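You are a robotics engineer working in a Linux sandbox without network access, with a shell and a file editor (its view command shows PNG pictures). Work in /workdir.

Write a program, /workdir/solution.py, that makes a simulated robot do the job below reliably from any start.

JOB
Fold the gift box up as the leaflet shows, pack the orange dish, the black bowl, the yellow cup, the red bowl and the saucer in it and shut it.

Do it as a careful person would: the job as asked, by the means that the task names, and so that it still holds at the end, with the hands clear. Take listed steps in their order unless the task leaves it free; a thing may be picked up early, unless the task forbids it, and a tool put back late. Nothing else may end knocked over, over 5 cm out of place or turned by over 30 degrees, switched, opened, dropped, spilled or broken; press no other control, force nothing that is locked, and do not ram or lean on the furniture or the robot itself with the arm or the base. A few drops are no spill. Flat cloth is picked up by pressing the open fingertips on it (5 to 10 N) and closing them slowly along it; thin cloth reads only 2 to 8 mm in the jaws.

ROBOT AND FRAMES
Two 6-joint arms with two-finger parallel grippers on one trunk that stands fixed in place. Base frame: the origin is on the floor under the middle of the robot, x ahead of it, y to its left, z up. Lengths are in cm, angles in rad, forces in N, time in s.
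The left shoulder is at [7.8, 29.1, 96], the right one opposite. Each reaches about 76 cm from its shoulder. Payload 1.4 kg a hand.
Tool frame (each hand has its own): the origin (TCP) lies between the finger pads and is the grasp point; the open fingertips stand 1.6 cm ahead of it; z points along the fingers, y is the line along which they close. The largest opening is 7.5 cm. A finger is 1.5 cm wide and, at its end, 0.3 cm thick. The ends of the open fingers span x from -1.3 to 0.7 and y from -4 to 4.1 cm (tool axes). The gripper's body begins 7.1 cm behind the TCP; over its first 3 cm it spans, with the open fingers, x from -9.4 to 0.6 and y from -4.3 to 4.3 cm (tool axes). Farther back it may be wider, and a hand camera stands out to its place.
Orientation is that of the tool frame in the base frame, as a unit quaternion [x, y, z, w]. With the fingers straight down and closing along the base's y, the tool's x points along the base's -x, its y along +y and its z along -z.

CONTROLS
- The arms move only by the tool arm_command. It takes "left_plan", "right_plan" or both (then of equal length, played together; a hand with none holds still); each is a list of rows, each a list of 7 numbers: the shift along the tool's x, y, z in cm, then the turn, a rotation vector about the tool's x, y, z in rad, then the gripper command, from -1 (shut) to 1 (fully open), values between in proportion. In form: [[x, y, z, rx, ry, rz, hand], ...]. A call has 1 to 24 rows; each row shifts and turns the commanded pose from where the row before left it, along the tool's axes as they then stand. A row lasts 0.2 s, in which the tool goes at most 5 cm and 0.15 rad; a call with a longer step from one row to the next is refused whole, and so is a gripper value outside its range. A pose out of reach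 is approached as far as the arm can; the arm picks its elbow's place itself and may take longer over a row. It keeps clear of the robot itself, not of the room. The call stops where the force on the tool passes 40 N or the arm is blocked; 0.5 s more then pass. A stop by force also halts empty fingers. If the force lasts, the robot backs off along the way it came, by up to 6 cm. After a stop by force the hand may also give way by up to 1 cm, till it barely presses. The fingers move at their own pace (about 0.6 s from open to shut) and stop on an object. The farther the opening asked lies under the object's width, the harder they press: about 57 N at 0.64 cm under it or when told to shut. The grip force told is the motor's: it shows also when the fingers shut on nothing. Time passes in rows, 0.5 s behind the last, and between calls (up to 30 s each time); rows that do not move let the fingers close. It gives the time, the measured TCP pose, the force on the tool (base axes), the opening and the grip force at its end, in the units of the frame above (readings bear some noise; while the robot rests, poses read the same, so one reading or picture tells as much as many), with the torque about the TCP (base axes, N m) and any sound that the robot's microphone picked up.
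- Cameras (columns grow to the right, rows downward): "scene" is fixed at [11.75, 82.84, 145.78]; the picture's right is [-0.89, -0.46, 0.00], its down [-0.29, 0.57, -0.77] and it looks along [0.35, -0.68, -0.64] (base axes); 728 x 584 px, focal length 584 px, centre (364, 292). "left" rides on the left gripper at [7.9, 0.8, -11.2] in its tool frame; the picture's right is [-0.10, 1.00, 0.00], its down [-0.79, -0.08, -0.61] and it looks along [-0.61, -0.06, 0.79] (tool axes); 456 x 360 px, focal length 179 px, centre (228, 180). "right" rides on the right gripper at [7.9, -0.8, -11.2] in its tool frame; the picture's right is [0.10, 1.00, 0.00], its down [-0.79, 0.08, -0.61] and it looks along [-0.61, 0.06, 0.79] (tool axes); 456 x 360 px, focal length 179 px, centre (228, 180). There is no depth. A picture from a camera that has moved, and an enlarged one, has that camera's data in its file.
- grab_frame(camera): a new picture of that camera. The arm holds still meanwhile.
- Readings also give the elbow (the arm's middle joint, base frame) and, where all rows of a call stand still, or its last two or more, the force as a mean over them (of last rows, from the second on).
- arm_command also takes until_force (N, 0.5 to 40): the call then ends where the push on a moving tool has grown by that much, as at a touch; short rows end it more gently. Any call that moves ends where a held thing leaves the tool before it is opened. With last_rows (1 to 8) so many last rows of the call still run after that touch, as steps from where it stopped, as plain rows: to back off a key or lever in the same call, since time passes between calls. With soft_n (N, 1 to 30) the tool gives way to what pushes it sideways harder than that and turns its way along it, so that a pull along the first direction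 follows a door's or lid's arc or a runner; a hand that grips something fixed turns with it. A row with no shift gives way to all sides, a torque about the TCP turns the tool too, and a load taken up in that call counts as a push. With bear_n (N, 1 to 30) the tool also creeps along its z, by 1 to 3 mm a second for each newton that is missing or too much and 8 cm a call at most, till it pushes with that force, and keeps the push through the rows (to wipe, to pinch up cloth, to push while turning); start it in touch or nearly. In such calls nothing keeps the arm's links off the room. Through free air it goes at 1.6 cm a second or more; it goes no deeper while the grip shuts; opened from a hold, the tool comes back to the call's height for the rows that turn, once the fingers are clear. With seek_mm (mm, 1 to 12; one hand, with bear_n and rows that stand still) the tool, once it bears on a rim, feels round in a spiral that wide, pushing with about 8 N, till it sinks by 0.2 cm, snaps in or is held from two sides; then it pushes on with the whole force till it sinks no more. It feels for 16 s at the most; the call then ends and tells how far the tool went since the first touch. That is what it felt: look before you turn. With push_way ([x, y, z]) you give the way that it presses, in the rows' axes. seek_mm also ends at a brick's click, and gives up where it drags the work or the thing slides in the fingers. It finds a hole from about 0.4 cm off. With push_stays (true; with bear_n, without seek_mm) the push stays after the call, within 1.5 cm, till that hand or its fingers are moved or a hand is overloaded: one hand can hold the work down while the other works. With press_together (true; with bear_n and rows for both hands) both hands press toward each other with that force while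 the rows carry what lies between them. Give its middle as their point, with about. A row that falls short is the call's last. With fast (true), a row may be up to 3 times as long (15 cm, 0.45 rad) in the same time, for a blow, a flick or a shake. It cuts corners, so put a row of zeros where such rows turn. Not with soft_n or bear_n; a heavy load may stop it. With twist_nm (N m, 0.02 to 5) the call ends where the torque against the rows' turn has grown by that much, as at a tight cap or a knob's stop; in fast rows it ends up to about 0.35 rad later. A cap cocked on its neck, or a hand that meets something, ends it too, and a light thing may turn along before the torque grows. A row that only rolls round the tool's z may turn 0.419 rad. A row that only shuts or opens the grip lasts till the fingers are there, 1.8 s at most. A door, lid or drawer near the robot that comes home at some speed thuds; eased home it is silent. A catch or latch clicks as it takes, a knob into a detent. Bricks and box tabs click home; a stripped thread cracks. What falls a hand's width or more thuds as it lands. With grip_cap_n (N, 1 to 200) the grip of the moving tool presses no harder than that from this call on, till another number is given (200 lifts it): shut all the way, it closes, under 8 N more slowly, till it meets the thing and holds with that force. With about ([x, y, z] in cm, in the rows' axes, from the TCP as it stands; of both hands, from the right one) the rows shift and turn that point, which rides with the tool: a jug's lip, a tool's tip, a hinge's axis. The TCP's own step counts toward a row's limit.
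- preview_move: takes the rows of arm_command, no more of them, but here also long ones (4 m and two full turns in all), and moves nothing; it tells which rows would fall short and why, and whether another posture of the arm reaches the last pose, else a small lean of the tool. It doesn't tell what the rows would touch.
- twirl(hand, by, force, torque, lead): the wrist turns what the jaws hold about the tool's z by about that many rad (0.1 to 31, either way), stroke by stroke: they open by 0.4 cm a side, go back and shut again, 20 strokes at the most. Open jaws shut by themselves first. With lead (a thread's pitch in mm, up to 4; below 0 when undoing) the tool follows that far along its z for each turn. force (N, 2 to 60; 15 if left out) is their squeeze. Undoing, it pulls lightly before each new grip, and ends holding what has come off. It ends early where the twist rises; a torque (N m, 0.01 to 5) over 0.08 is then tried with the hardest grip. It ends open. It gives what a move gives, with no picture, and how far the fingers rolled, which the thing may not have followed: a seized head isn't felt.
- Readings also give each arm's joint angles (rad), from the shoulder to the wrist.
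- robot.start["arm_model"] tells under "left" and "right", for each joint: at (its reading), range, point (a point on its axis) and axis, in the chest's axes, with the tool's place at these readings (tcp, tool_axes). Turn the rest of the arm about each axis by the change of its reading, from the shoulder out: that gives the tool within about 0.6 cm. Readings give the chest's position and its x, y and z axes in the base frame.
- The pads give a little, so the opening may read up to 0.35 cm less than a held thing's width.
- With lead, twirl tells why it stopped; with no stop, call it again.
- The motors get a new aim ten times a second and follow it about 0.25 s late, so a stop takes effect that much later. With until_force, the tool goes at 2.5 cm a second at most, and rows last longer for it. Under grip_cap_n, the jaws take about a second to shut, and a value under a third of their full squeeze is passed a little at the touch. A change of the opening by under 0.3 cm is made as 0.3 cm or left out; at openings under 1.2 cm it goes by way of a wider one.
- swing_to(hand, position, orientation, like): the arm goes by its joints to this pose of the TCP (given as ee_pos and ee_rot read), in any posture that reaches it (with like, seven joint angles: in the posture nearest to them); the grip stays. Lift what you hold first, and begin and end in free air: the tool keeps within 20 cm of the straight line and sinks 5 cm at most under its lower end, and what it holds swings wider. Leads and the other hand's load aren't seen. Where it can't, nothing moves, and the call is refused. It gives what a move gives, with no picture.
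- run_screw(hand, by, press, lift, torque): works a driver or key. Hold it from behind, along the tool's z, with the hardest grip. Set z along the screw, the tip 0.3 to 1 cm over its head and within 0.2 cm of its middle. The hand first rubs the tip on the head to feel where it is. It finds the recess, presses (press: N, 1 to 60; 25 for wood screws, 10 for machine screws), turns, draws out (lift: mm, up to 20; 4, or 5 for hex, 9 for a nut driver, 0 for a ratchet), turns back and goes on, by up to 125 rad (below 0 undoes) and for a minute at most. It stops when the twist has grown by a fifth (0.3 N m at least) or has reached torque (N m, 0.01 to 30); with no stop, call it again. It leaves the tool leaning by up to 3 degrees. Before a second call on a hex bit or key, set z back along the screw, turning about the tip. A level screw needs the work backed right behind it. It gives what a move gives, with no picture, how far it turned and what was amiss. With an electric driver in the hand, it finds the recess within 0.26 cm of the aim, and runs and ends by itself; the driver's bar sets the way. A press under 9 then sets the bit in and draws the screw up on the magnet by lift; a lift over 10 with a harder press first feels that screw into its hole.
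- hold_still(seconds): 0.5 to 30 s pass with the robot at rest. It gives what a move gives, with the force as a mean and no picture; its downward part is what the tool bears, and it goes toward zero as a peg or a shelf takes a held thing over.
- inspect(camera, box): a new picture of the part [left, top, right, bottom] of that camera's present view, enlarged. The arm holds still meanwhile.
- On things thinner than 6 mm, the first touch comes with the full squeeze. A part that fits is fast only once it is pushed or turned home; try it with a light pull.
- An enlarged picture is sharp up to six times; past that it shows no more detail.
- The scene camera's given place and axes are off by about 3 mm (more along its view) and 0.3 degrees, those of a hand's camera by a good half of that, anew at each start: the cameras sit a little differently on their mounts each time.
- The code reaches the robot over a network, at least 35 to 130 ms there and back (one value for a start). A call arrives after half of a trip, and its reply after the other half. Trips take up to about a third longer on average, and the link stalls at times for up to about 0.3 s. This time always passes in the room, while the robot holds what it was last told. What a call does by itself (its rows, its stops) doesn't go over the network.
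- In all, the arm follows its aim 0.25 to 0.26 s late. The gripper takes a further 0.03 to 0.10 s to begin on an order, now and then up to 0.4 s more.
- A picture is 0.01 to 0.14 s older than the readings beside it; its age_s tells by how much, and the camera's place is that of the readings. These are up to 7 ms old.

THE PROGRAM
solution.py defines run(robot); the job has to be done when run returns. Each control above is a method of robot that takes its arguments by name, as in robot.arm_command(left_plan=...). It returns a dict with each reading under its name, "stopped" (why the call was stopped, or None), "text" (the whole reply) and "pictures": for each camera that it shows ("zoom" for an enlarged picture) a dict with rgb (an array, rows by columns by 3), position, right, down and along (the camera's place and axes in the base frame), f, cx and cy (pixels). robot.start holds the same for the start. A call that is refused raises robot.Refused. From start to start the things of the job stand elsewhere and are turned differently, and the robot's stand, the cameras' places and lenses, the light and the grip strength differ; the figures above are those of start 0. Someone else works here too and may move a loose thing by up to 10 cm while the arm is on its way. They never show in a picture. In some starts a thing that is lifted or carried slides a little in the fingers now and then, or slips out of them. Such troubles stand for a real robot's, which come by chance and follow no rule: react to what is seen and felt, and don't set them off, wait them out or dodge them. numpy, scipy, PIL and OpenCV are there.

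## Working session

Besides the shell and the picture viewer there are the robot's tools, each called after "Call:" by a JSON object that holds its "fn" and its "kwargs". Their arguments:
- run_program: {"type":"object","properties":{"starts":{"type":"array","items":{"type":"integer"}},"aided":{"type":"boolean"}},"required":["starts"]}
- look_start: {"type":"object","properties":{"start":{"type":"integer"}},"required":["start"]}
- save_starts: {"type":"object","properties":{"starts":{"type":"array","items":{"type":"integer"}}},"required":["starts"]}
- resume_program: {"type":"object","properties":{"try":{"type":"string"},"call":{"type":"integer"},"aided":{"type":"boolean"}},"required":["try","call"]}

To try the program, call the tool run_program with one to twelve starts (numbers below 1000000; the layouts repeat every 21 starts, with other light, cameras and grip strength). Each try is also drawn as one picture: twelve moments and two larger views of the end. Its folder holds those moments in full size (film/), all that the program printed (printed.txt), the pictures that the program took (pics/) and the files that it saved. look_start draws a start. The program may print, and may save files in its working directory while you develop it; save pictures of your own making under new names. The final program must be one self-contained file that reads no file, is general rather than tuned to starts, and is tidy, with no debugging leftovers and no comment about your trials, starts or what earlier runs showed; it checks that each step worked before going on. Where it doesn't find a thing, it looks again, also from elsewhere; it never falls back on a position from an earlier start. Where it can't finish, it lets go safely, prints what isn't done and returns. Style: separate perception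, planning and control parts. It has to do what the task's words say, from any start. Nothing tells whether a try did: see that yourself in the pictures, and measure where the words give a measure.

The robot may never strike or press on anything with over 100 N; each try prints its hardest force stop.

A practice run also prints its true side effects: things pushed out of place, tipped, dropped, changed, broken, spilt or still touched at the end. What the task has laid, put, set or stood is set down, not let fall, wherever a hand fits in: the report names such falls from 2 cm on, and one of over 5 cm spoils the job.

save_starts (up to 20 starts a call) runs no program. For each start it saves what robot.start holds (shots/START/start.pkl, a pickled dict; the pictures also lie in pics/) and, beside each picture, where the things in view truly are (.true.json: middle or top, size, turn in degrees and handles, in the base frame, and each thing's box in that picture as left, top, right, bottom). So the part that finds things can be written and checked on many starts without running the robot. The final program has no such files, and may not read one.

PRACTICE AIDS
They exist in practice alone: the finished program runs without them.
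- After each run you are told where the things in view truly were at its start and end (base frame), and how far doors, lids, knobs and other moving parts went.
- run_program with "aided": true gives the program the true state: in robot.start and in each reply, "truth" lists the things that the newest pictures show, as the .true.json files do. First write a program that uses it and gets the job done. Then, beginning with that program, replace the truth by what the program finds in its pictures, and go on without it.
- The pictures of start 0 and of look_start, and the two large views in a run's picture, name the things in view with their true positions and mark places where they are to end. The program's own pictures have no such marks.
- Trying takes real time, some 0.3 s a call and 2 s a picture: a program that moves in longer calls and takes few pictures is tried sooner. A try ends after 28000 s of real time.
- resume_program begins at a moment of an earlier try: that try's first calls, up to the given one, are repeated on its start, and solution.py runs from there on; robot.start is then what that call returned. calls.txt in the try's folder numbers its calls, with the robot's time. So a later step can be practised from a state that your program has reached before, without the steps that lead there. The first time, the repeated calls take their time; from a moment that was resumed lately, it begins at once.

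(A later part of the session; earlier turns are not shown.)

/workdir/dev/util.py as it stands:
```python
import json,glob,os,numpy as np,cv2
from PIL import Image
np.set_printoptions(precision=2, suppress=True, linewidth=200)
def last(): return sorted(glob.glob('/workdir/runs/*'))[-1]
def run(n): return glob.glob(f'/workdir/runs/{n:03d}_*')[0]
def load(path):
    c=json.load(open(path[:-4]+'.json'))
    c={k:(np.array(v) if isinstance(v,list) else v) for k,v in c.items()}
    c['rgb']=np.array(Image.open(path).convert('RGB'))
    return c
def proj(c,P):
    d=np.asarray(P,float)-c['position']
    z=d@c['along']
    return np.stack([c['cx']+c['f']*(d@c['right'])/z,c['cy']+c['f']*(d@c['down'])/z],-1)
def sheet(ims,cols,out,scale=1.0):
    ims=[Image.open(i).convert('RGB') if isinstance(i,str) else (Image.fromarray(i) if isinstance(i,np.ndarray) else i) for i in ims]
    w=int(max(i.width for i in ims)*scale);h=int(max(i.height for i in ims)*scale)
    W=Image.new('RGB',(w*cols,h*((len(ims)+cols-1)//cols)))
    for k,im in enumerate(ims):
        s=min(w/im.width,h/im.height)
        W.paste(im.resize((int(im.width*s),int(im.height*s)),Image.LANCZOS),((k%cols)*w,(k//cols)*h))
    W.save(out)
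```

```bash
cd /workdir; sed -n 430,800p src/d_plan.py
```

```text
class Break(Fold):
    """Folds the narrow wall top, which wouldn't give before the inner wall does, in jaws that reach down to its crease."""

    touched = Raise.touched
    TILT, FRONT = 45 * DEG, 38 * DEG

    def __init__(self):
        super().__init__("inner wall", SQUARE + self.TILT - self.FRONT)

    def styles(self, box):
        return itertools.product(self.places, (1, -1), LEANS[2:-2])

    def support(self, box, style):
        return [box.point((x, -8, 0)) for x in (-4, 4)]

    def outcome(self, box):
        return with_front(box, 50, 46, 18)

    def shape(self, box, angle):
        front = np.interp(angle, (self.peak - 25 * DEG, self.peak), (box.fold("front wall"), self.FRONT))
        return box.copy(**{"front wall": front, "wall top": angle - box.angles["inner wall"]})

    def shapes(self, box):
        return [self.shape(box, angle) for angle in self.angles(box)]

    def goal(self, box, style, angle):
        """The inner fingertip just under the crease, the jaws at an angle to the front wall."""
        shape = self.shape(box, angle)
        crease = self.section(shape, style)
        moment = 19.0 * min(1.0, (angle - box.fold("inner wall")) / (10 * DEG))
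        return Goal(crease.origin + CARD / 2 * crease.up - 0.2 * crease.out + crease.corner * UP,
                    crease.spin(angle - SQUARE) @ crease.upright, TIP - crease.outer * 0.3, 0.0,
                    -moment / 5.1 / math.cos(shape.fold("front wall")) * UP, moment * crease.axis)

    def astride(self, box, style, angle, opening):
        return unloaded(self.goal(box, style, angle)).but(opening=opening)

    def goals(self, box, style):
        first, *others = self.angles(box)
        return [self.astride(box, style, first, 2.2)] + [self.goal(box, style, angle) for angle in others]


class Tuck(Raise):
    """Rolls the inner wall over the ears with one finger, then pinches both walls till the tabs are home."""

    holding = Hold([(0, 4), (-3.5, 4), (3.5, 4), (0, 11), (0, 17)], 16.0)
    OUT = 2.9

    def __init__(self):
        super().__init__(3 * SQUARE)

    def stages(self, box):
        front, top, inner = self.rest(box)
        return [(front, top, inner, 1, 0), (75, top + 10, inner + 8, 3, 1.5), (88, top + 22, inner + 14, 3, 4),
                (90, 92, 55, 2, 6), (90, 85, 95, 0, 7)]

    def roll(self, angle):
        return float(np.interp(angle / DEG, (200, 255), (self.ROLL, 0)))

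    def opening(self, angle, snug):
        return float(np.interp(angle / DEG, (172, 192), (5.6, snug)))

    def outcome(self, box):
        return with_front(box, 90, 74, 105)

    def pinch(self, box, style, height, width, press):
        """The inner fingertip at a height, a width away from the front wall's face."""
        goal = self.goal(box, style, self.peak)
        point = box.point((box.local(goal.point)[0], width - 8.82, height + 0.5 * abs(math.sin(style[2]))))
        return Goal(point, goal.rot, TIP + np.sign(goal.at - TIP) * width / 2, width, -press * UP)


class Seat(Fold):
    """Presses on the top of the front wall till the tabs click home."""

    touched = Raise.touched
    HEIGHT = 5.4

    def __init__(self):
        super().__init__("inner wall", math.pi)

    def styles(self, box):
        return itertools.product((-3, 0, 3), (1, -1), LEANS[2:-2])

    def support(self, box, style):
        return [box.point((style[0], -8, 0))]

    def shapes(self, box):
        return [box]

    def outcome(self, box):
        box = with_front(box, 90, 90, 90)
        box.locked = True
        return box

    def goals(self, box, style):
        along, flip, lean = style
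        return [Goal(box.point((along, -8.15, self.HEIGHT)), box.rot @ ry(lean) @ axes(-UP, (0, flip, 0)),
                     TIP, 0.0, -20 * UP)]


class Lift(Fold):
    """Begins to fold the back wall up, lifting the lid by its flap."""

    holding = Steady()
    touched = ["flap"]
    OUT, FLEX = 2.0, 6 * DEG

    def __init__(self, peak=46 * DEG):
        super().__init__("back wall", peak)

    def styles(self, box):
        return itertools.product((-3, 0, 3), (1, -1), LEANS)

    def outcome(self, box):
        return box.copy(**{"back wall": 13 * DEG, "lid": 5 * DEG})

    def shape(self, box, angle):
        flex = self.FLEX * min(1.0, (angle - box.fold("back wall")) / (13 * DEG))
        return box.copy(**{"back wall": angle, "lid": box.fold("lid") + flex})

    def shapes(self, box):
        return [self.shape(box, angle) for angle in self.angles(box)]

    def goal(self, box, style, angle, opening=0.0):
        flap = Section(self.shape(box, angle), "flap", *style)
        goal = flap.grip(flap.rest, self.OUT, opening)
        return goal if opening else goal.but(force=1.2 * flap.up)

    def goals(self, box, style):
        first, *others = self.angles(box)
        return [self.goal(box, style, first, 2.4)] + [self.goal(box, style, angle) for angle in others]

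    def ready(self, goal, distance):
        return unloaded(goal).backed(distance)


class Push(Fold):
    """Pushes the lifted lid up with shut fingers, which folds the back wall."""

    holding = Steady()
    touched = ["lid", "flap"]

    def __init__(self, peak=100 * DEG):
        super().__init__("lid", peak)

    def styles(self, box):
        return itertools.product((-3, 0, 3), (1, -1), LEANS[1:-1], vec(-33, -45) * DEG)

    def rest(self, box):
        """The lid's angle to the table."""
        return box.fold("back wall") + box.fold("lid")

    def outcome(self, box):
        return box.copy(**{"back wall": 46 * DEG, "lid": 8 * DEG})

    def shape(self, box, angle):
        back = min(SQUARE, box.fold("back wall") + 0.85 * (angle - self.rest(box)))
        return box.copy(**{"back wall": back, "lid": angle - back})

    def angles(self, box):
        return np.linspace(self.rest(box), self.peak, 3)

    def shapes(self, box):
        return [self.shape(box, angle) for angle in self.angles(box)]

    def goal(self, box, style, angle):
        """The fingers' side against the lid's end at first, their tips on its face later."""
        wall = Section(box, "back wall", *style)
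        corner = self.shape(box, angle).hinge("flap")[0] + style[0] * wall.axis
        finger = wall.spin(max(angle, SQUARE + wall.roll))
        bite = np.interp(angle / DEG, (120, 150), (3.2, 5.5))
        return Goal(corner - finger @ (bite * wall.out + (CARD + wall.corner) * UP), wall.spin(wall.roll) @ wall.upright,
                    TIP, 0.0, 1.5 * wall.spin(angle)[:, 2])

    def goals(self, box, style):
        first, *others = [self.goal(box, style, angle) for angle in self.angles(box)]
        return [first.but(-unit(first.force))] + others

    def ready(self, goal, distance):
        return unloaded(goal).backed(distance)


class Shoehorn(Steady):
    """Holds the front wall and leans away from the lid, so that the flap lands on the inner finger.

    As the hand rolls up again, that finger guides the flap in behind the wall.
    """

    touched = Steady.touched + ["flap"]
    WIDE, STEEP = 48 * DEG, 24 * DEG

    def styles(self, box):
        return itertools.product([(x, -8.33) for x in (-3.5, 0, 3.5)], [vec(0, lean, 0) for lean in LEANS[2:-2]],
                                 (0, math.pi))

    def leaning(self, box, style, lean, slack=0.0, press=0.0):
        """The outer fingertip stays on the wall's face, and the inner finger lies on its top."""
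        upright = super().goals(box, style)[0].rot
        opening = 0.98 * math.cos(lean) + 1.9 * math.sin(lean) + slack
        outer = vec(0, -np.sign(upright[:, 1] @ box.rot[:, 1]), 0)
        return Goal(box.point((style[0][0], -8.82, 3.45)), turn(box.rot[:, 0] * lean) @ upright,
                    TIP + outer * opening / 2, opening, -press * UP)

    def goals(self, box, style):
        wide, steep = (self.leaning(box, style, lean) for lean in (self.WIDE, self.STEEP))
        return 3 * super().goals(box, style) + [wide, wide, steep, wide.backed(4)]


class Shut(Push):
    """Pushes the raised lid over and down."""

    holding = Shoehorn()
    UPRIGHT = 118 * DEG         # up to here the lid would tip the box if that weren't held fast
    LANDED, GUIDED = 157 * DEG, 170 * DEG

    def __init__(self):
        super().__init__(math.pi)

    def outcome(self, box):
        return box.copy(**{"back wall": SQUARE, "lid": SQUARE, "flap": SQUARE})

    def angles(self, box):
        first = self.rest(box)
        return [first, max(first, 95 * DEG), max(first, self.UPRIGHT), 138 * DEG, self.LANDED, 166 * DEG, self.peak]


class Grasp(Task):
    """Has the jaws round a dish that stands at one of some spots, given in the box frame.

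    The hand leans toward a heading, about the line along which it closes.
    """

    BITE = 1.1          # of the fingertips beyond the rim

    def __init__(self, name, spots, spare):
        self.name, self.dish, self.spots = name, DISHES[name], spots
        self.width = 2 * self.dish.radius
        self.opening = min(FULL_OPENING, self.width + spare)

    def styles(self, box):
        return itertools.product(self.spots, np.arange(24) * 15 * DEG, vec(-8, 0, 12, 24, 32, 40) * DEG)

    def grip(self, style):
        """What can't change while the dish is held."""
        return style[2]

    def awkwardness(self, style):
        return abs(style[2])

    def goal(self, centre, heading, lean):
        """The pads at the rim of a dish whose foot is at a point of the base frame."""
        return Goal(centre + (self.dish.height - 0.1) * UP, rz(heading) @ ry(-lean) @ DOWN,
                    TIP - self.BITE * vec(0.3, 0, 1), self.opening)

    def goals(self, box, style):
        goal = self.goal(box.point(style[0]), box.yaw + style[1], *style[2:])
        return [goal, goal.but(7 * UP)]


class Nip(Grasp):
    """Has the jaws astride the wall of a dish, which lets the hand lean farther."""

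    def __init__(self, name, spots, leans):
        super().__init__(name, spots, 0.0)
        self.width, self.opening, self.leans = 0.3, 1.9, leans

    def styles(self, box):
        return itertools.product(self.spots, np.arange(24) * 15 * DEG, self.leans, (1, -1))

    def grip(self, style):
        return style[3]

    def goal(self, centre, heading, lean, flip):
        rim = centre + rz(heading) @ vec(0.15 - self.dish.radius, 0, self.dish.height)
        bite = (self.dish.height - 0.15 - (self.opening / 2 + 0.25) * math.sin(48 * DEG)) / math.cos(48 * DEG)
        return Goal(rim, rz(heading) @ ry(-lean) @ axes(-UP, (0, flip, 0)), TIP - bite * UP, self.opening)


class Park(Grasp):
    """Puts a dish, which is taken in a way that the planner sets, somewhere else on the table."""

    taken = None

    def __init__(self, name, spots):
        super().__init__(name, spots, 1.5)

    def taking(self, box, centre):
        return Grasp(self.name, [box.local(centre)], 2.6)


class Draw(Nip):
    """Brings a far dish nearer, holding it by its wall."""

    taken = None

    def __init__(self, name, spots):
        super().__init__(name, spots, [DISHES[name].flare])

    def taking(self, box, centre):
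        return Nip(self.name, [box.local(centre)], vec(40, 48, 56) * DEG)


class Pack(Park):
    """Puts a dish in a free corner of the box, or the last one in the middle."""

    MIDDLE, HALF = vec(0, 0.5), vec(6.3, 7.0)       # of the floor that the wings and the flap leave free
    LAST = list(DISHES)[-1]
    brush = 0.4

    def __init__(self, name, box):
        radius = DISHES[name].radius
        corner = unit(self.HALF - radius) * (radius + DISHES[self.LAST].radius + 0.8)
        slots = [vec(0, 0)] if name == self.LAST else [corner * (x, y) for x in (-1, 1) for y in (-1, 1)]
        spots = sorted((self.eased(self.MIDDLE + slot, radius, box) for slot in slots), key=lambda row: -row[0])
        Grasp.__init__(self, name, [spot for gap, spot in spots if gap > min(0.1, spots[0][0] - 0.1)], 0.7)

    def eased(self, slot, radius, box):
        """The gap to the other dishes and the spot, at or near a slot."""
        spots = level_grid(vec(*slot, CARD), (1.6, 1.61), 0.2).reshape(-1, 3)
        gaps = np.minimum((self.HALF + 0.6 - radius - np.abs(spots[:, :2] - self.MIDDLE)).min(1), 0.6)
        for name, centre in box.contents.items():
            gaps = np.minimum(gaps, np.linalg.norm(spots - centre, axis=1) - radius - DISHES[name].radius)
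        best = np.argmax(gaps - 0.2 * np.linalg.norm(spots[:, :2] - slot, axis=1))
        return gaps[best], spots[best]

    def outcome(self, box):
        box = box.copy()
        box.contents[self.name] = min(self.spots, key=lambda spot: (spot[1], spot[0]))
        return box


def next_task(box, sides):
    """What the leaflet and the packing ask for next; None when the box is shut."""
    angle = {name: value / DEG for name, value in box.angles.items()}

    def erect(name, least, peak):
        if angle[name] < 13:
            return Prise(name, box)
        if angle[name] < 48:
            return Bend(name, 112 * DEG)
        return Flatten(name, peak * DEG) if angle[name] < least else None

    def steps_in_order():
        if not box.locked:
            if angle["front wall"] < 30:
                yield erect(sides[0], 0, 0)
                if box.fold("inner wall") < 11 * DEG:
                    yield Prise("inner wall", box)
                yield from (erect(side, 78, 152) for side in sides[::-1])
                ears = [f"{side} {end} ear" for end in ("front", "back") for side in ("near", "far")]
                yield from (Swing(ear, 148 * DEG) for ear in ears if angle[ear] < 72)
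                yield Raise()
            if angle["wall top"] + angle["inner wall"] < 45:
                yield Break()
            yield Tuck() if angle["wall top"] + angle["inner wall"] < 155 else Seat()
        lid = angle["back wall"] + angle["lid"]
        if lid < 8:
            yield from (erect(wing, 90, 168) for wing in ("near wing", "far wing"))
            yield erect("flap", 66, 132)
            yield Lift()
        if lid < 36:
            yield Push()
        yield from (Pack(name, box) for name in DISHES if name not in box.contents)
        if lid < 172:
            yield Shut()

    return next(filter(None, steps_in_order()), None)
```

```bash
cd /workdir; cat src/d_plan2.py; cat dev/dbg.py dev/mk.sh dev/d.sh dev/v.sh
```

```text
# ======================================================================================
# Planning: reach, clearance, routes and the place of the box
# ======================================================================================
# A margin is positive when all is well; one unit is about a centimetre or a tenth of a radian.

HAND_PLANES = [np.unique(ConvexHull(part).equations.round(5), axis=0) for part in hand_hulls(0.0)[4:]]
PLATFORM_FRONT, PLATFORM_TOP = 16.3, 89.0
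BENT_ELBOW = 0.68
AMPLE = 1.5


def strain(margin):
    """What a short margin costs."""
    return np.where(margin > 0, np.maximum(0, AMPLE - margin) ** 2 / AMPLE, math.inf)


def raised_points(box, touched=()):
    """Points of the card and the contents that stand above the table, and which of them lie on certain panels."""
    points = np.vstack([card_points(box)] + [box.point(spot) + DISHES[name].points for name, spot in box.contents.items()])
    gripped = np.zeros(len(points), bool)
    gripped[:len(CARD_PANEL)] = np.isin(CARD_PANEL, [NAMES.index(name) for name in touched])
    raised = points[:, 2] > TABLE + 0.6
    return points[raised], gripped[raised]


def hand_margin(goal, points, gripped):
    """Clearance of the hand from the table and from points, of which some may be between the jaws."""
    local = (points - goal.tcp) @ goal.rot
    from_finger = np.column_stack([local[:, 0], np.abs(local[:, 1]) - goal.opening / 2, local[:, 2]])[~gripped]
    margin = AMPLE
    for k, planes in enumerate(HAND_PLANES):
        near = from_finger if k < 4 else local
        if len(near):
            margin = min(margin, (near @ planes[:, :3].T + planes[:, 3]).max(1).min() - (0.1 if k < 3 else 0.5))
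    for k, hull in enumerate(hand_hulls(goal.opening)):
        if k not in (0, 4):
            margin = min(margin, (hull @ goal.rot[2]).min() + goal.tcp[2] - TABLE - (0.4 if k in (1, 5) else 1.0))
    return margin


def posture_margin(q):
    return np.minimum(10 * joint_margin(q) - 1, np.nan_to_num(10 * (q[..., 2] - BENT_ELBOW), nan=-9))


def balls_gap(first, second):
    """The least gap between two sets of balls, for any leading axes."""
    (a, radii), (b, other_radii) = first, second
    squares = dot(a, a)[..., None] + dot(b, b)[..., None, :] - 2 * a @ b.swapaxes(-1, -2)
    return (np.sqrt(np.maximum(squares, 0)) - radii[:, None] - other_radii).min((-1, -2))


def platform_margin(balls):
    centres, radii = balls
    beyond = np.maximum(centres[..., [0, 2]] - vec(PLATFORM_FRONT, PLATFORM_TOP), 0)
    return (np.linalg.norm(beyond, axis=-1) - radii)[..., :-4].min(-1) - 1.5


def place_rotations(places):
    out, side = arm_plane(places[:, 2])
    return np.stack([out, side, 0 * out + UP], -1)


def at_places(points, places):
    """Points of a box that stands at the origin, for each of many places (rows of x, y and yaw)."""
    return points @ place_rotations(places).swapaxes(1, 2) + (places * vec(1, 1, 0))[:, None]


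def path_between(start, end):
    count = np.linalg.norm((end - start) * vec(1, 1, 20)) + 1
    return start + steps(0, 1, 1 / count)[:, None] * (end - start)


class Way:
    """One hand and one style for a task, with the goals for a box that stands at the origin."""

    def __init__(self, hand, style, goals, support, cost, tall):
        self.hand, self.style, self.support, self.cost, self.tall = hand, style, np.array(support), cost, tall
        self.opening = max(goal.opening for goal in goals)
        self.tcps, self.rots, self.points, self.forces, self.moments = (
            np.array([getattr(goal, key) for goal in goals]) for key in ("tcp", "rot", "point", "force", "moment"))


class Planner:
    CARRY_COST, PARK_COST, RETRY_COST, CLOSED = 2.5, 1.5, 0.6, 30.0
    GRID = np.stack(np.meshgrid(np.arange(26, 57, 3), np.arange(-24, 13, 4), np.arange(-40, 41, 10) * DEG,
                                indexing="ij"), -1)

    def __init__(self, room):
        self.room = room
        self.sides = ["near side", "far side"]
        self.maps = {}
        self.tried = Counter()

    # ---- One task ----

    def room_margin(self, balls):
        centres, radii = balls
        return np.minimum(platform_margin(balls), (self.room.leaflet_distance(centres) - radii).min(-1) - 0.5)

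    def in_the_way(self, balls, names):
        """For each dish, whether an arm comes too near it; the last axes of the balls are goal, ball and place."""
        centres, radii = balls
        return [(self.room.dish_distance(name, centres) - radii).min((-1, -2)) < 0.8 for name in names]

    def ways(self, task, box, shapes):
        """The ways in which a hand keeps clear of the box itself, the least awkward first."""
        box = box.placed(0, 0, 0)
        clouds = [raised_points(shape.placed(0, 0, 0), task.touched) for shape in shapes]
        points = clouds[0][0]
        tall = cKDTree(points) if len(clouds) == 1 and (points[:, 2] > TABLE + 10).any() else None
        ways = []
        for style in task.styles(box):
            goals = task.goals(box, style)
            margin = task.brush + min(hand_margin(goal, *cloud) for goal, cloud in zip(itertools.cycle(goals), clouds))
            cost = task.awkwardness(style) + strain(margin)
            if margin > 0:
                ways += [Way(hand, style, goals, task.support(box, style),
                             cost + self.RETRY_COST * self.tried[str(task), hand, str(style)], tall)
                         for hand in task.hands]
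        return sorted(ways, key=lambda way: way.cost)

    def note(self, task):
        """Should a task be needed again, other ways than those it has had are the better."""
        self.tried[str(task), task.way.hand, str(task.way.style)] += 1

    def rate(self, way, places, index, dishes=()):
        """Of the places with some indices, those where a way is open; its cost and the arm's balls there.

        The balls are those of the arm as it lies and as it is commanded.
        """
        rots = place_rotations(places[index])
        q = inverse(way.hand, at_places(way.tcps, places[index]), rots[:, None] @ way.rots)
        margin = np.minimum(posture_margin(q).min(1),
                            self.room.table_margin(at_places(way.support, places[index])).min(1) * 2 - 2)
        index, rots, q, margin = (array[margin > 0] for array in (index, rots, q, margin))
        if len(index) == 0:
            return index, margin, None
        lag = give(way.hand, q, at_places(way.points, places[index]), way.forces @ rots.swapaxes(1, 2),
                   way.moments @ rots.swapaxes(1, 2))
        lying, commanded = (arm_balls(way.hand, posture, way.opening) for posture in (q, q + lag))
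        margins = [10 * joint_margin(q + lag), 20 * (0.28 - np.linalg.norm(lag[..., 3:], axis=-1)),
                   self.room_margin(lying), platform_margin(commanded)]
        if way.tall:
            local = (lying[0][..., -10:, :] - (places[index] * vec(1, 1, 0))[:, None, None]) @ rots[:, None]
            margins.append((way.tall.query(local, distance_upper_bound=10)[0] - lying[1][-10:]).min(-1))
        cost = way.cost + strain(np.minimum(margin, np.min(margins, (0, 2))))
        cost = cost + self.PARK_COST * 2 * sum(self.in_the_way(lying, dishes))
        return index, cost, (np.concatenate([lying[0], commanded[0]], 2), np.tile(lying[1], 2))

    def best(self, task, box, places, depth, dishes=()):
        """For each place the least cost of a task, with the worker's and the holder's way.

        Holders are sought for that many of each hand's best ways.
        """
        shapes, everywhere = task.shapes(box), np.arange(len(places))
        costs = {hand: np.full((len(places), depth), math.inf) for hand in HANDS}
        workers = {hand: np.full((len(places), depth), None) for hand in HANDS}
        centres = {}
        for way in self.ways(task, box, shapes):
            known = costs[way.hand]
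            index, cost, balls = self.rate(way, places, everywhere[known.max(1) > way.cost], dishes)
            better = cost < known[index].max(1)
            if better.any():
                slots = index[better], known[index[better]].argmax(1)
                centres.setdefault(way.hand, np.zeros((*known.shape, *balls[0].shape[1:])))[slots] = balls[0][better]
                known[slots], workers[way.hand][slots] = cost[better], way
        total, chosen = np.full(len(places), math.inf), np.full((len(places), 2), None)

        def offer(index, cost, hand, holder):
            better = cost.min(1) < total[index]
            index, slots = index[better], cost[better].argmin(1)
            total[index], chosen[index, 0], chosen[index, 1] = cost[better].min(1), workers[hand][index, slots], holder

        if not task.holding:
            for hand in HANDS:
                offer(everywhere, costs[hand], hand, None)
        for holder in self.ways(task.holding, box, shapes) if task.holding else ():
            hand = OTHER[holder.hand]
            index, cost, balls = self.rate(holder, places, everywhere[costs[hand].min(1) + holder.cost < total], dishes)
            if len(index):
                gaps = balls_gap((centres[hand][index], balls[1]), (balls[0][:, None], balls[1])).min(-1)
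                offer(index, costs[hand][index] + cost[:, None] + strain(gaps / 2 - 1.2), hand, holder)
        return total, chosen

    def choose(self, task, box):
        """Gives a task its best way where the box stands; returns the cost."""
        cost, chosen = self.best(task, box, box.place[None], 12 if task.holding else 1, list(self.room.dishes))
        task.way, task.holder = chosen[0]
        return cost[0]

    def by_grip(self, task, box):
        """The best cost and way of grasping a dish, for each hand and grip."""
        others, found = [name for name in self.room.dishes if name != task.name], {}
        for way in self.ways(task, box, task.shapes(box)):
            key = way.hand, task.grip(way.style)
            if way.cost < found.get(key, [math.inf])[0]:
                cost = self.rate(way, box.place[None], np.arange(1), others)[1].min(initial=math.inf)
                if cost < found.get(key, [math.inf])[0]:
                    found[key] = cost, way
        return found

    def choose_transfer(self, task, box):
        """Gives a task that moves a dish its best ways of taking it and of putting it down; returns the cost."""
        takes = self.by_grip(task.taking(box, self.room.dishes[task.name]), box)
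        puts = self.by_grip(task, box)
        options = [(takes[key][0] + puts[key][0], takes[key][1], puts[key][1]) for key in takes if key in puts]
        cost, task.taken, task.way = min(options, key=lambda row: row[0], default=(math.inf, None, None))
        return cost

    def parking(self, name, box, path=()):
        """The task of putting a dish within easy reach, clear of the box where it is and where it will go."""
        card = at_places(card_points(box.placed(0, 0, 0))[::3], np.array([box.place, *path]))
        spots = level_grid(vec(45, 0, TABLE), (24, 66), 2.0).reshape(-1, 3)
        clearance = cKDTree(card.reshape(-1, 3)[:, :2]).query(spots[:, :2])[0] - DISHES[name].radius
        margins = [clearance - 3, self.room.table_margin(spots) - 4.5, self.room.leaflet_distance(spots) - 9,
                   np.linalg.norm(spots - self.room.dishes[name], axis=1) - 5]
        margins += [self.room.dish_distance(other, spots) - 6.5 for other in self.room.dishes if other != name]
        chosen = []
        for hand in HANDS:
            merit = (np.minimum(clearance, 14) - 0.3 * np.abs(np.linalg.norm((spots - arm_base(hand))[:, :2], axis=1) - 42)
                     - 0.06 * np.linalg.norm(spots - self.room.dishes[name], axis=1))
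            merit[np.min(margins, 0) < 0] = -math.inf
            for _ in range(2):
                if merit.max() > -math.inf:
                    chosen.append(spots[merit.argmax()])
                    merit[np.linalg.norm(spots - chosen[-1], axis=1) < 8] = -math.inf
        for kind in (Park, Draw):
            task = kind(name, [box.local(spot) for spot in chosen])
            if self.choose_transfer(task, box) < math.inf:
                return task
        raise Failed(f"the {name} can't be moved")

    # ---- The whole job ----

    def remaining(self, box):
        """The tasks that are left, each with the box as it should be by then."""
        tasks = []
        while task := next_task(box, self.sides):
            if isinstance(task, Pack) and task.name in self.room.dishes:
                task.hands = [min(HANDS, key=lambda hand: np.linalg.norm(self.room.dishes[task.name] - arm_base(hand)))]
            tasks.append((task, box))
            box = task.outcome(box)
        return tasks

    def standing_room(self, box, places):
        """Where the box has its floor on the table and is clear of the leaflet."""
        floor = np.column_stack([PANELS["floor"].outline, [TABLE] * 4])
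        card = card_points(box.placed(0, 0, 0))[::5]
        return ((self.room.table_margin(at_places(floor, places)).min(1) > 0.8)
                & (self.room.leaflet_distance(at_places(card, places)).min(1) > 1.5))

    def cost_map(self, task, box, anew=False):
        """A task's cost at each place of the grid, with a share of the cost round it, as the box may slide."""
        key = str(task), tuple(task.hands)
        if anew or key not in self.maps:
            places = self.GRID.reshape(-1, 3)
            cost, free = np.full(len(places), self.CLOSED), self.standing_room(box, places)
            cost[free] = np.minimum(self.best(task, box, places[free], 2 if task.holding else 1)[0], self.CLOSED)
            around = uniform_filter(np.minimum(cost, cost.min() + 5).reshape(self.GRID.shape[:3]), 3, mode="nearest")
            self.maps[key] = cost + 0.3 * np.maximum(0, around.ravel() - cost)
        return self.maps[key]

    def swept_dishes(self, box, path):
        """The dishes that the box would meet on a path, or that its raised lid would keep the hands from."""
        card = at_places(card_points(box.placed(0, 0, 0))[::2], path[::-2])
        berth = np.full(card.shape[:2], 2.5)
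        berth[0, card[0, :, 2] > TABLE + 8] = 9.0
        return [name for name in self.room.dishes if (self.room.dish_distance(name, card * vec(1, 1, 0)) < berth).any()]

    def carriers(self, box):
        """The open ways of holding the box by a side where it stands, with their costs."""
        found = []
        for side in self.sides:
            if box.fold(side) > 12 * DEG:
                task = Carry(side, box, None)
                for way in self.ways(task, box, task.shapes(box)):
                    cost = self.rate(way, box.place[None], np.arange(1), list(self.room.dishes))[1].min(initial=math.inf)
                    if cost < math.inf:
                        found.append((cost, side, way))
        return sorted(found, key=lambda row: row[0])

    def carrying(self, box, target, carriers):
        """The cost and the task of sliding the box to a place."""
< truncated lines 286-292 >
...   best = max(first_cost, costs.max()), Carry(side, box, path)
                        best[1].way = way
        return best

    def relocation(self, box, tasks, cost_here):
        """The task of moving the box, if the rest of the job is the easier for it."""
        places, later = self.GRID.reshape(-1, 3), 0.0
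        for task, shape in tasks[:0:-1]:
            later = later + self.cost_map(task, shape)
            later = np.minimum(later, later.min() + self.CARRY_COST + 1)
        apart = np.linalg.norm((places - box.place) * vec(1, 1, 20), axis=1)
        outdated = isinstance(tasks[0][0], Pack) and cost_here > 2.5
        now = self.cost_map(*tasks[0], outdated)
        best_total, best = min(cost_here, self.CLOSED + 5) + (later + 0 * apart)[apart.argmin()], None
        totals, carriers = now + later + self.CARRY_COST + 0.04 * apart, None
        for k in np.argsort(totals)[:150]:
            if totals[k] < best_total and apart[k] > 2 and now[k] < self.CLOSED:
                carriers = self.carriers(box) if carriers is None else carriers
                path = path_between(box.place, places[k])
                total = totals[k] + self.PARK_COST * len(self.swept_dishes(box, path))
                if total < best_total:
                    cost, task = self.carrying(box, places[k], carriers)
                    if total + cost / 2 < best_total:
                        best_total, best = total + cost / 2, task
        return best

    def pick_first_side(self, box):
        """The box can't be moved until one side is up."""
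        def cost(side):
            prise = Prise(side, box)
            return self.choose(prise, box) + self.choose(Bend(side, SQUARE), prise.outcome(box))

        self.sides.sort(key=cost)

    def plan(self, box):
        """The next task with its ways: one of the job's, or moving the box or a dish to make room for it."""
        tasks = self.remaining(box)
        if not tasks:
            return None
        task = tasks[0][0]
        cost = self.choose(task, box)
        carry = self.relocation(box, tasks, cost) if max(map(box.fold, self.sides)) > 12 * DEG else None
        if carry:
            for name in self.swept_dishes(box, carry.path):
                return self.parking(name, box, carry.path)
            task = carry
        elif cost == math.inf:
            raise Failed(f"no hand can {task}")
        elif isinstance(task, Pack):
            return task if self.choose_transfer(task, box) < cost + 4 else self.parking(task.name, box)
        elif isinstance(task, Lift):
            for name in self.swept_dishes(Push().outcome(box), box.place[None]):
                return self.parking(name, box)
        for way in filter(None, (task.way, task.holder)):
            balls = self.rate(way, box.place[None], np.arange(1))[2]
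            lying = balls[0][:, :, :len(balls[1]) // 2], balls[1][:len(balls[1]) // 2]
            for name, near in zip(self.room.dishes, self.in_the_way(lying, self.room.dishes)):
                if near[0]:
                    return self.parking(name, box, carry.path if carry else ())
        return task

    # ---- Routes and lookouts ----

    def clearance(self, hand, opening, box, other_balls, held=None):
        """A function that tells how clear of everything an arm is in its postures."""
        tree = cKDTree(np.vstack([raised_points(box)[0], box.point((0, 0, 0))]))

        def margins(q):
            centres, radii = balls = arm_balls(hand, q, opening)
            distances = [centres[..., 2] - TABLE, tree.query(centres, distance_upper_bound=15)[0]]
            distances += [self.room.dish_distance(name, centres) for name in self.room.dishes if name != held]
            return np.min([self.room_margin(balls), (np.min(distances, 0) - radii).min(-1),
                           balls_gap(balls, other_balls) - 2], 0)

        return margins

    def route(self, hand, start, end, margins):
        """Goals that take a hand from one posture to another, clear of everything."""
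        def lifted(q, height):
            tcp, rot = forward(hand, q)
            raised = inverse(hand, tcp + height * UP, rot)
            return raised if posture_margin(raised) > -0.5 else q - vec(0, height / 50, 0, 0, 0, 0)

        if joint_margin(end) < -0.05:
            raise Setback(f"the {hand} hand's goal is out of reach")
        generator = np.random.default_rng(0)
        ends = np.minimum(margins(np.array([start, end])), 2.5) - 0.3
        for attempt in range(600):
            height = (0, 4, 8, 14, 20)[attempt % 5]
            vias = [start, lifted(start, height), lifted(end, height), end]
            if attempt >= 5:
                via = (vias[1] + vias[2]) / 2 + generator.normal(size=6) * min(0.6, 0.1 + attempt / 300)
                if posture_margin(via) < 0:
                    continue
                vias.insert(2, via)
            path = np.array([a + part * (b - a) for a, b in zip(vias, vias[1:])
                             for part in steps(0, 1, 0.07 / (np.abs((b - a) * vec(1, 1, 1, 0.6, 0.6, 0.6)).max() + 1e-6))])
            tcps, rots = forward(hand, path)
            wanted = np.min([ends[k] + 0.3 * np.linalg.norm(tcps - forward(hand, q)[0], axis=1)
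                             for k, q in enumerate((start, end))], 0)
            if (margins(path) >= np.minimum(wanted, 2.5)).all():
                return [Goal(tcp + rot @ TIP, rot) for tcp, rot in zip(tcps, rots)]
        raise Setback(f"no clear route for the {hand} hand")

    def lookout(self, hand, target, bearing, margins):
        """A goal from which the hand's camera sees a point, if it can from a bearing off the arm's own."""
        own = math.atan2(*(target - arm_base(hand))[1::-1])
        for distance, part, lean in itertools.product((33, 40, 48), (1, 0.5, 0), vec(0, 15, -15, 30, 45) * DEG):
            rot = rz(own + part * bearing) @ ry(-lean) @ DOWN
            goal = Goal(target, rot, CAMERA_PLACE + distance * CLEAR_SIGHT, FULL_OPENING)
            q = inverse(hand, goal.tcp, rot)
            if posture_margin(q) > 0.5 and margins(q) > 3:
                return goal.but(point=goal.tcp + rot @ TIP, at=TIP)
        return None

import pickle, traceback, base64, time, json, zlib, sys, types
np.set_printoptions(precision=2, suppress=True, linewidth=200)
LOG=open('log.txt','w'); DET=open('detail.txt','w')
def det(*a): print(*a,file=DET,flush=True)
def log(*a): print(*a,file=LOG,flush=True); det(*a)
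D=math.degrees; RAD=math.radians
def overlay(box,view):
    z=2 if view.rgb.shape[1]<500 else 1.25
    im=cv2.resize(view.rgb,None,fx=z,fy=z,interpolation=cv2.INTER_CUBIC).copy()
    index,points,across,miss,w=match_rims(box,view,3)
    for p,m,ww in zip(view.project(points)[0],miss,w):
        cv2.circle(im,tuple(((p+.5)*z*4).astype(int).tolist()),5,(0,255,0) if ww>.2 and abs(m)<1.5*(1 if z==2 else 2) else (255,0,0),-1,cv2.LINE_AA,2)
    return im
class Spy:
    def __init__(s,robot,n): s.r=robot; s.n=n; s.start=robot.start; s.Refused=robot.Refused; s.truth={}; s.fresh={}; s.t=0; s.upd(robot.start)
    def upd(s,r):
        if r.get('truth'):
            s.fresh={t['name']:t for t in r['truth']}; s.truth.update(s.fresh)
        s.t=r.get('t',s.t)
    def __getattr__(s,name):
        def f(**k):
            s.n+=1
            r=getattr(s.r,name)(**k); s.upd(r)
            if r.get('stopped'): (det if 'left the tool' in r['stopped'] else log)('  ',s.n,'STOP',r['stopped'][:120])
            for l in r['text'].split('\n'):
                if any(w in l for w in('click','heard','short','thud')) and name!='preview_move': log('  ',s.n,'TXT',l.replace('out of reach, approached as far as the arm can','SHORT')[:130])
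            return r
        return f
def tname(n): return 'gift box '+n.replace('near','left').replace('far','right').replace('wing','lid wing').replace('flap','lid flap')
def short(n): return 'Fw' if n=='far wing' else ''.join(w[0] for w in n.split()) if ' ' in n else n
def state_line(rig,names=None,truth=None):
    b=rig.box; T=truth or rig.robot.fresh; t=T.get('gift box'); out=[]
    for n in NAMES[1:]:
        now=T.get(tname(n),{}).get('now'); a=D(b.angles[n])
        if (names is None and abs(a)>3 and not 83<a<93) or n in (names or ()) or (now is not None and abs(now-a)>(5 if names is None else 7)):
            out.append(f"{short(n)} {a:.0f}"+(f"±{D(rig.belief.spread(n)):.0f}" if rig.belief.spread(n)>.04 else '')+(f"/{now:.0f}" if now is not None else ''))
    return f"{b.x:.0f},{b.y:.0f},{D(b.yaw):.0f}"+(f"(e{math.hypot(t['centre'][0]-b.x,t['centre'][1]-b.y):.1f})"+(f" tilt{t['tilt']}" if t['tilt']>2 else '') if t else '')+' '+' '.join(out)
def show(rig,hand,goal):
    a=rig.arms[hand]; b=rig.box; at=goal.at
    det(f"   {rig.robot.n} {hand[0]} at",b.local(a.point(at)).round(1),'goal',b.local(goal.point).round(1),'drot',np.degrees(b.rot.T@rotvec_of(a.pose()[1]@goal.rot.T)).round(),'F',(b.rot.T@a.load(at)).round(),'o',a.opening,a.squeeze)
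def freeze(job):
    r=job.rig.robot; job.rig.robot=None; pic=job.rig.scene_picture; job.rig.scene_picture={**pic,'rgb':np.zeros_like(pic['rgb'])}
    try: return pickle.dumps((r.n,r.truth,job))
    finally: job.rig.robot=r; job.rig.scene_picture=pic
_m=sys.modules.setdefault('sol',types.ModuleType('sol'))
for _k,_v in list(globals().items()):
    if isinstance(_v,type) and _v.__module__==Job.__module__: setattr(_m,_k,_v)
for _k,_v in vars(_m).items():
    if isinstance(_v,type): _v.__module__='sol'
def mark(job,tag=''):
    open(f's{job.rig.robot.n}.pkl','wb').write(zlib.compress(freeze(job)))
    if tag: log('MARK',job.rig.robot.n,tag)
def tfold(rig,n): return RAD(rig.robot.truth[tname(n)]['now'])
_update=Belief.update
def update(self,view,*a,**k):
    rig=JOB.rig; before=(self.mean.copy(),self.cov.copy()); ok=_update(self,view,*a,**k); f=self.last_fit
    d={k:v for k,v in vars(view).items() if k not in('log','rgb')}
    open(f'v{rig.robot.n:04d}.pkl','wb').write(zlib.compress(pickle.dumps((before,d,cv2.imencode('.png',view.rgb)[1],rig.robot.fresh,self.mean,self.locked,self.contents))))
    det(f" {rig.robot.n} {'look' if ok else 'NOFIT'} {'scene' if view.rgb.shape[1]>500 else 'hand'} sh{f.share:.2f}/{f.matched}/{f.surprise:.0f}",state_line(rig))
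    if not ok: NOFIT.append(rig.robot.n)
    cv2.imwrite(f'o{rig.robot.n:04d}.jpg',overlay(rig.box,view)[...,::-1],[1,85])
    return ok
NOFIT=[]
Belief.update=update
_spot=Packing.spot_dish
def spot(self,hand,name,around,half):
    view=self.rig.view(hand); centre,score=find_dish(view,colour_kinds(view),DISHES[name],around,(half,half)); t=self.rig.robot.fresh.get(name)
    det(f' {self.rig.robot.n} spot {name} {score:.2f}',centre.round(1),t and (t['centre'],t.get('tilt')))
    im=cv2.resize(view.rgb,None,fx=2,fy=2,interpolation=cv2.INTER_CUBIC)
    for p in view.project(centre+DISHES[name].points)[0]: cv2.circle(im,tuple(((p+.5)*8).astype(int).tolist()),5,(0,255,0),-1,cv2.LINE_AA,2)
    cv2.imwrite(f'o{self.rig.robot.n:04d}.jpg',im[...,::-1],[1,85])
    return centre if score>0.45 else None
Packing.spot_dish=spot
_move=Rig.move
def move(self,goals,speed=10.0,free=False,**k):
    _move(self,goals,speed,free,**k)
    if not free:
        for h in goals: show(self,h,goals[h][-1])
Rig.move=move
def print(*a,**k):
    import builtins
    builtins.print(*a,**k) if k else log('  !',*a)
_carry_out=Job.carry_out
def carry_out(self,task):
    r=self.rig.robot; mark(self); w=task.way; n,t=r.n,r.t; NOFIT.clear()
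    head=f"{n} {type(task).__name__} {short(task.name)} {w.hand[0]}({','.join(f'{x:.1f}' for x in w.style if np.ndim(x)==0)})"
    det('##',head,task.holder and task.holder.style)
    try: _carry_out(self,task)
    finally:
        extra=''
        if task.name in DISHES:
            c=self.box.point(self.belief.contents[task.name]) if task.name in self.belief.contents else self.room.dishes.get(task.name); T=r.truth.get(task.name)
            extra=f" {'in' if task.name in self.belief.contents else 'at'} {None if c is None else self.box.local(c).round(1)} want {np.round(w.style[0][:2],1)}"+(f" true {self.box.local(T['centre']).round(1)} tilt {T.get('tilt')}" if T else '')
        names=FRONT if isinstance(task,(Raise,Break,Seat)) else ['back wall','lid'] if isinstance(task,(Lift,Push)) else [task.name]
        log(head,f'{r.t-t:.0f}s',state_line(self.rig,names),extra,f'nofit{sorted(set(NOFIT))}' if NOFIT else '')
Job.carry_out=carry_out
def peek(job,tag,hand,names=('front wall','wall top','inner wall'),cams=('scene',)):
    f={}
    for c in (*cams,hand): job.rig.call('grab_frame',camera=c); f.update(job.rig.robot.fresh)
    a=job.arms[hand]; b=job.box; t=f.get('gift box',{})
    log(f"  {job.rig.robot.n} t{job.rig.robot.t:.0f} {tag}",' '.join(f"{short(n)} {f[tname(n)]['now']:.0f}" for n in names if tname(n) in f),t.get('centre'),t.get('yaw'),t.get('tilt'),f"S{a.squeeze:.0f} o{a.opening:.2f}",b.local(a.point(a.goal.at)).round(1),b.local(a.goal.point).round(1),(b.rot.T@a.load(a.goal.at)).round())
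def main(job): job.work()
def run(robot):
    global JOB
    t0=time.time()
    try:
        if STATE:
            n,truth,JOB=pickle.loads(zlib.decompress(base64.b64decode(STATE))); JOB.rig.robot=Spy(robot,n); JOB.rig.robot.truth=truth
        else:
            JOB=Job(Spy(robot,0)); JOB.begin(); log('begin',state_line(JOB.rig),list(JOB.room.dishes))
        main(JOB)
    except Exception: log(traceback.format_exc()[-500:])
    log(f'end {JOB.rig.robot.n} t{JOB.rig.robot.t:.0f} wall {time.time()-t0:.0f}')
#!/bin/bash
# usage: mk.sh body.py [run call]
cd /workdir
cat src/[a-y]_*.py dev/dbg.py > solution.py
if [ -n "$2" ]; then echo "STATE='$(base64 -w0 runs/$(printf %03d $2)_*$4/s$3.pkl)'" >> solution.py; else echo "STATE=None" >> solution.py; fi
cat $1 >> solution.py
python3 -m py_compile solution.py
#!/bin/bash
# usage: d.sh run start from to
cd /workdir; awk -v a=$3 -v b=$4 '{n=$1+0; if($1=="##") n=$2+0; if(n>0||$1=="##") on=(n>=a&&n<=b); if(on) print}' runs/$(printf %03d $1)_start$2/detail.txt | sed -E 's/ +/ /g; s/\[ /[/g; s/\.( |\])/\1/g' | cut -c1-${W:-170}
#!/bin/bash
# usage: v.sh [cols] [from to | list]   (R=run number)
cd /workdir; if [ -n "$R" ]; then d=$(ls -d runs/$(printf %03d $R)_*); else d=$(ls -d runs/* | sort -V | tail -1); fi
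sed -E "${Q:+s/ (fw|wt|iw|ns|nfe|nbe|fs|ffe|fbe) (8[3-9]|9[0-3])(±[0-9]+)?(\/[0-9]+)?//g}" $d/log.txt | cut -c1-230 | tail -${N:-70}
python3 - $d ${1:-3} $2 <<'P'
import sys; sys.path.insert(0,'/workdir/dev')
from util import *
f=sorted(glob.glob(sys.argv[1]+'/o*.jpg')); num=lambda x:int(os.path.basename(x)[1:5])
if len(sys.argv)>3:
    a=sys.argv[3]
    f=[x for x in f if (int(a.split('-')[0])<=num(x)<=int(a.split('-')[1]) if '-' in a else num(x) in map(int,a.split(',')))]
ims=[]
for x in f[-24:]:
    im=np.array(Image.open(x).convert('RGB')); cv2.putText(im,os.path.basename(x)[1:-4],(5,40),0,1.3,(255,255,0),3); ims.append(im)
cols=int(sys.argv[2])
if ims: sheet(ims,cols,'/workdir/tmp/a.png',min(1.0,1500/cols/max(i.shape[1] for i in ims)))
P
```

```bash
cd /workdir; ls runs | tail -8; cat runs/062_start1/log.txt | cut -c1-150
```

```text
057_start10
058_start10
059_start10
060_start10
061_start10
062_start1
062_start10
062_start12
begin 47,8,-1(e0.3)  ['orange dish', 'black bowl', 'yellow cup', 'red bowl', 'saucer']
0 Prise ns r(-5.8,-1.0,-0.5,0.7) 28s 47,8,-2(e0.0) ns 1/0  
10 Prise ns l(0.0,1.0,0.5,0.7) 24s 46,8,-2(e0.2) ns 0/0  
23 Prise ns l(-5.8,1.0,0.5,0.7) 18s 46,8,-3(e0.3) ns 1/0  
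33 Prise ns l(5.8,1.0,0.2,0.6) 26s 45,8,-3(e0.2) ns 15/15  
45 Bend ns l(5.8,1.0,0.0) 52s 47,8,-2(e0.1) ns 60/61  
55 Prise iw r(1.5,1.0,0.3,0.7) 30s 46,7,-3(e0.2) iw -2±3/3  
67 Prise iw r(0.0,1.0,0.3,0.7) 30s 46,7,-3(e0.3) iw 7±3/15  
   89 STOP stopped in row 5 (left hand): the arm was blocked (hand on something outside); the commanded pose is now the measured on
  ! prise the inner wall: stopped in row 5 (left hand): the arm was blocked (hand on something outside); the commanded pose is now the measured one
81 Prise iw l(1.5,1.0,0.5,0.7) 50s 46,6,-3(e0.1) iw 6±6/14  
105 Prise iw r(-1.5,1.0,0.3,0.7) 30s 46,6,-3(e0.2) iw 13±3/22  
118 Park od r(0.0,0.0) 26s 46,6,-3(e0.2) iw 13±3/22  at [ -0.7 -50.1   0. ] want [ -0.2 -49.9] true [ -0.2 -49.8   0.9] tilt 0 
134 Carry ns l(0.0,1.0,0.0) 24s 37,-8,0(e0.2) iw 14±3/22 ns 62/63  
145 Prise fs r(0.0,1.0,0.0,0.7) 33s 37,-8,0(e0.1) iw 14±3/22 fs 14/14  
159 Bend fs r(0.0,1.0,0.0) 22s 36,-8,1(e0.3) iw 14±3/22 fs 18±2/11  
167 Bend fs r(5.8,1.0,0.0) 20s 35,-8,0(e0.4) iw 14±3/22 fs 62/63  
175 Carry ns r(0.0,-1.0,0.0) 15s 38,-8,0(e0.2) iw 14±3/22 ns 61/63  
183 Flatten fs r(0.0,1.0,0.0,0.5) 23s 36,-8,-1(e0.2) iw 14±3/22 fs 75/77  
192 Flatten fs l(-5.8,-1.0,0.0,0.6) 31s 35,-8,-1(e0.2) fs 80/83  
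202 Carry fs r(0.0,1.0,0.0) 21s 37,-8,1(e0.1) iw 14±3/22 fs 82/83  
213 Flatten ns l(0.0,1.0,0.3,0.5) 32s 38,-8,1(e0.2) ns 76/79  
225 Flatten ns l(5.8,1.0,0.2,0.5) 23s 37,-8,2(e0.2) ns 78/82  
235 Flatten ns r(0.0,-1.0,-0.3,0.5) 28s 37,-8,1(e0.2) iw 14±3/22 ns 78/82  
244 Swing nfe r(0.7,1.0,1.6) 42s 37,-8,0(e0.2) iw 14±3/22 nfe 85/86  
261 Swing ffe r(-0.7,1.0,-1.2) 32s 37,-8,1(e0.2) ffe 92/86  
276 Flatten fs r(0.0,1.0,0.0,0.6) 33s 33,-8,-0(e0.2) iw 15±3/22 fs 82/83  
287 Carry fs r(5.8,1.0,0.0) 16s 38,-8,0(e0.3) fs 91/83  
295 Swing nbe r(-0.7,-1.0,-1.6) 43s 37,-8,0(e0.1) nbe 87/84  nofit[303]
   322 STOP stopped in row 4 (left hand): the force on the tool passed its limit at 40 N (the readings are from after the stop); the
  ! flatten the near side: stopped in row 4 (left hand): the force on the tool passed its limit at 40 N (the readings are from after the stop); the co
315 Flatten ns l(0.0,1.0,0.5,0.5) 21s 37,-8,0(e0.4) ns 75/78  
   331 STOP stopped in row 17 (right hand): the force on the tool passed its limit at 40 N (the readings are from after the stop); t
  ! flatten the near side: stopped in row 17 (right hand): the force on the tool passed its limit at 40 N (the readings are from after the stop); the 
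324 Flatten ns r(0.0,-1.0,-0.2,0.5) 23s 39,-8,1(e0.2) ns 79/82  
333 Carry ns r(-5.8,-1.0,0.0) 16s 37,-8,-9(e0.2) ns 79/82  
342 Carry ns l(5.8,1.0,0.0) 25s 37,-8,-0(e0.0) ns 79/82  nofit[346]
353 Carry ns l(0.0,1.0,0.2) 17s 37,-8,-11(e0.8) ns 75/82  
361 Flatten ns r(0.0,-1.0,-0.5,0.5) 30s 39,-9,-10(e0.2) ns 81/82  
370 Carry ns r(0.0,-1.0,-0.2) 16s 37,-8,-2(e0.1) ns 80/82  
379 Swing fbe r(0.7,-1.0,1.6) 37s 37,-8,-1(e0.1) fbe 81/85  
394 Raise iw r(1.5,1.0,0.3) 38s 37,-8,-2(e0.2) fw 43/43 wt 7±4/1 iw 23±4/27  
409 Break iw r(1.5,1.0,0.2) 31s 37,-9,-1(e0.2) fw 41/43 wt 43±5/41 iw 19±6/22  
421 Tuck iw r(0.0,1.0,0.0) 45s 37,-9,-1(e0.2) fw 50/51 wt 57±5/45 iw 50±6/63  
439 Tuck iw r(-1.5,1.0,0.0) 37s 37,-9,-1(e0.1) fw 51/52 wt 56±5/45 iw 51±6/63  
455 Tuck iw r(1.5,1.0,0.0) 38s 37,-9,-1(e0.1) fw 51/52 wt 56±5/45 iw 51±6/63  
471 Tuck iw r(0.0,1.0,-0.2) 36s 38,-9,0(e0.3) fw 89/90 wt 76±3/72 iw 103±3/106  nofit[486]
   493 TXT heard: click, click
486 Seat iw r(0.0,-1.0,0.0) 23s 37,-9,-1(e0.1) fw 89/89 wt 90/88 iw 90/91 ns 80/89 fs 82/89  nofit[490, 495]
496 Prise nw l(1.4,1.0,0.0,0.7) 31s 37,-9,-1(e0.3) ns 80/89 nw 8±3/5 fs 82/89  
507 Prise nw l(3.2,1.0,0.0,0.7) 25s 37,-9,-1(e0.3) ns 80/89 nw 11±3/8 fs 82/89  
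519 Prise nw l(-0.4,1.0,0.0,0.7) 35s 37,-9,-1(e0.2) ns 80/89 nw 21/19  
536 Bend nw l(-0.4,1.0,0.0) 22s 37,-9,-1(e0.1) ns 80/89 nw 62/64  
544 Flatten nw l(-0.4,1.0,0.3,0.5) 34s 38,-9,-1(e0.4) ns 80/89 nw 88/93  nofit[546]
558 Flatten nw r(-0.4,-1.0,-0.5,0.5) 30s 37,-9,-2(e0.2) ns 80/89 nw 96/100  
569 Prise Fw l(-1.4,-1.0,0.0,0.7) 33s 37,-9,-2(e0.1) ns 80/89 Fw 0/0  nofit[582]
584 Prise Fw l(-1.4,1.0,0.0,0.7) 23s 38,-9,-3(e0.1) Fw -2±3/0  
597 Prise Fw l(-3.2,1.0,0.0,0.7) 16s 38,-9,-4(e0.1) Fw -2/0  
610 Prise Fw l(0.4,1.0,0.0,0.7) 20s 38,-9,-3(e0.2) Fw -2±2/0  
620 Prise Fw l(-3.2,-1.0,0.0,0.7) 25s 38,-9,-3(e0.2) Fw -0±3/0  
632 Prise Fw l(0.4,-1.0,0.0,0.7) 26s 38,-9,-3(e0.2) ns 80/89 Fw -0/0  
646 Prise Fw l(0.4,-1.0,-0.2,0.7) 25s 38,-9,-4(e0.2) Fw 1±3/0  
660 Prise Fw l(-1.4,-1.0,-0.2,0.7) 22s 38,-9,-3(e0.1) Fw 2±3/0  
671 Prise Fw l(-3.2,-1.0,-0.2,0.7) 0s 38,-9,-3(e0.1) Fw 2±3/0  
ine 3114, in run
    main(JOB)
    ~~~~^^^^^
  File "solution.py", line 3105, in main
    def main(job): job.work()
                   ~~~~~~~~^^
  File "solution.py", line 3000, in work
    self.carry_out(task)
    ~~~~~~~~~~~~~~^^^^^^
  File "solution.py", line 3091, in carry_out
    try: _carry_out(self,task)
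         ~~~~~~~~~~^^^^^^^^^^^
  File "solution.py", line 2977, in carry_out
    raise Failed(f"no attempt to {task} has worked")
sol.Failed: no attempt to prise the far wing has worked

end 671 t1550 wall 1479
```

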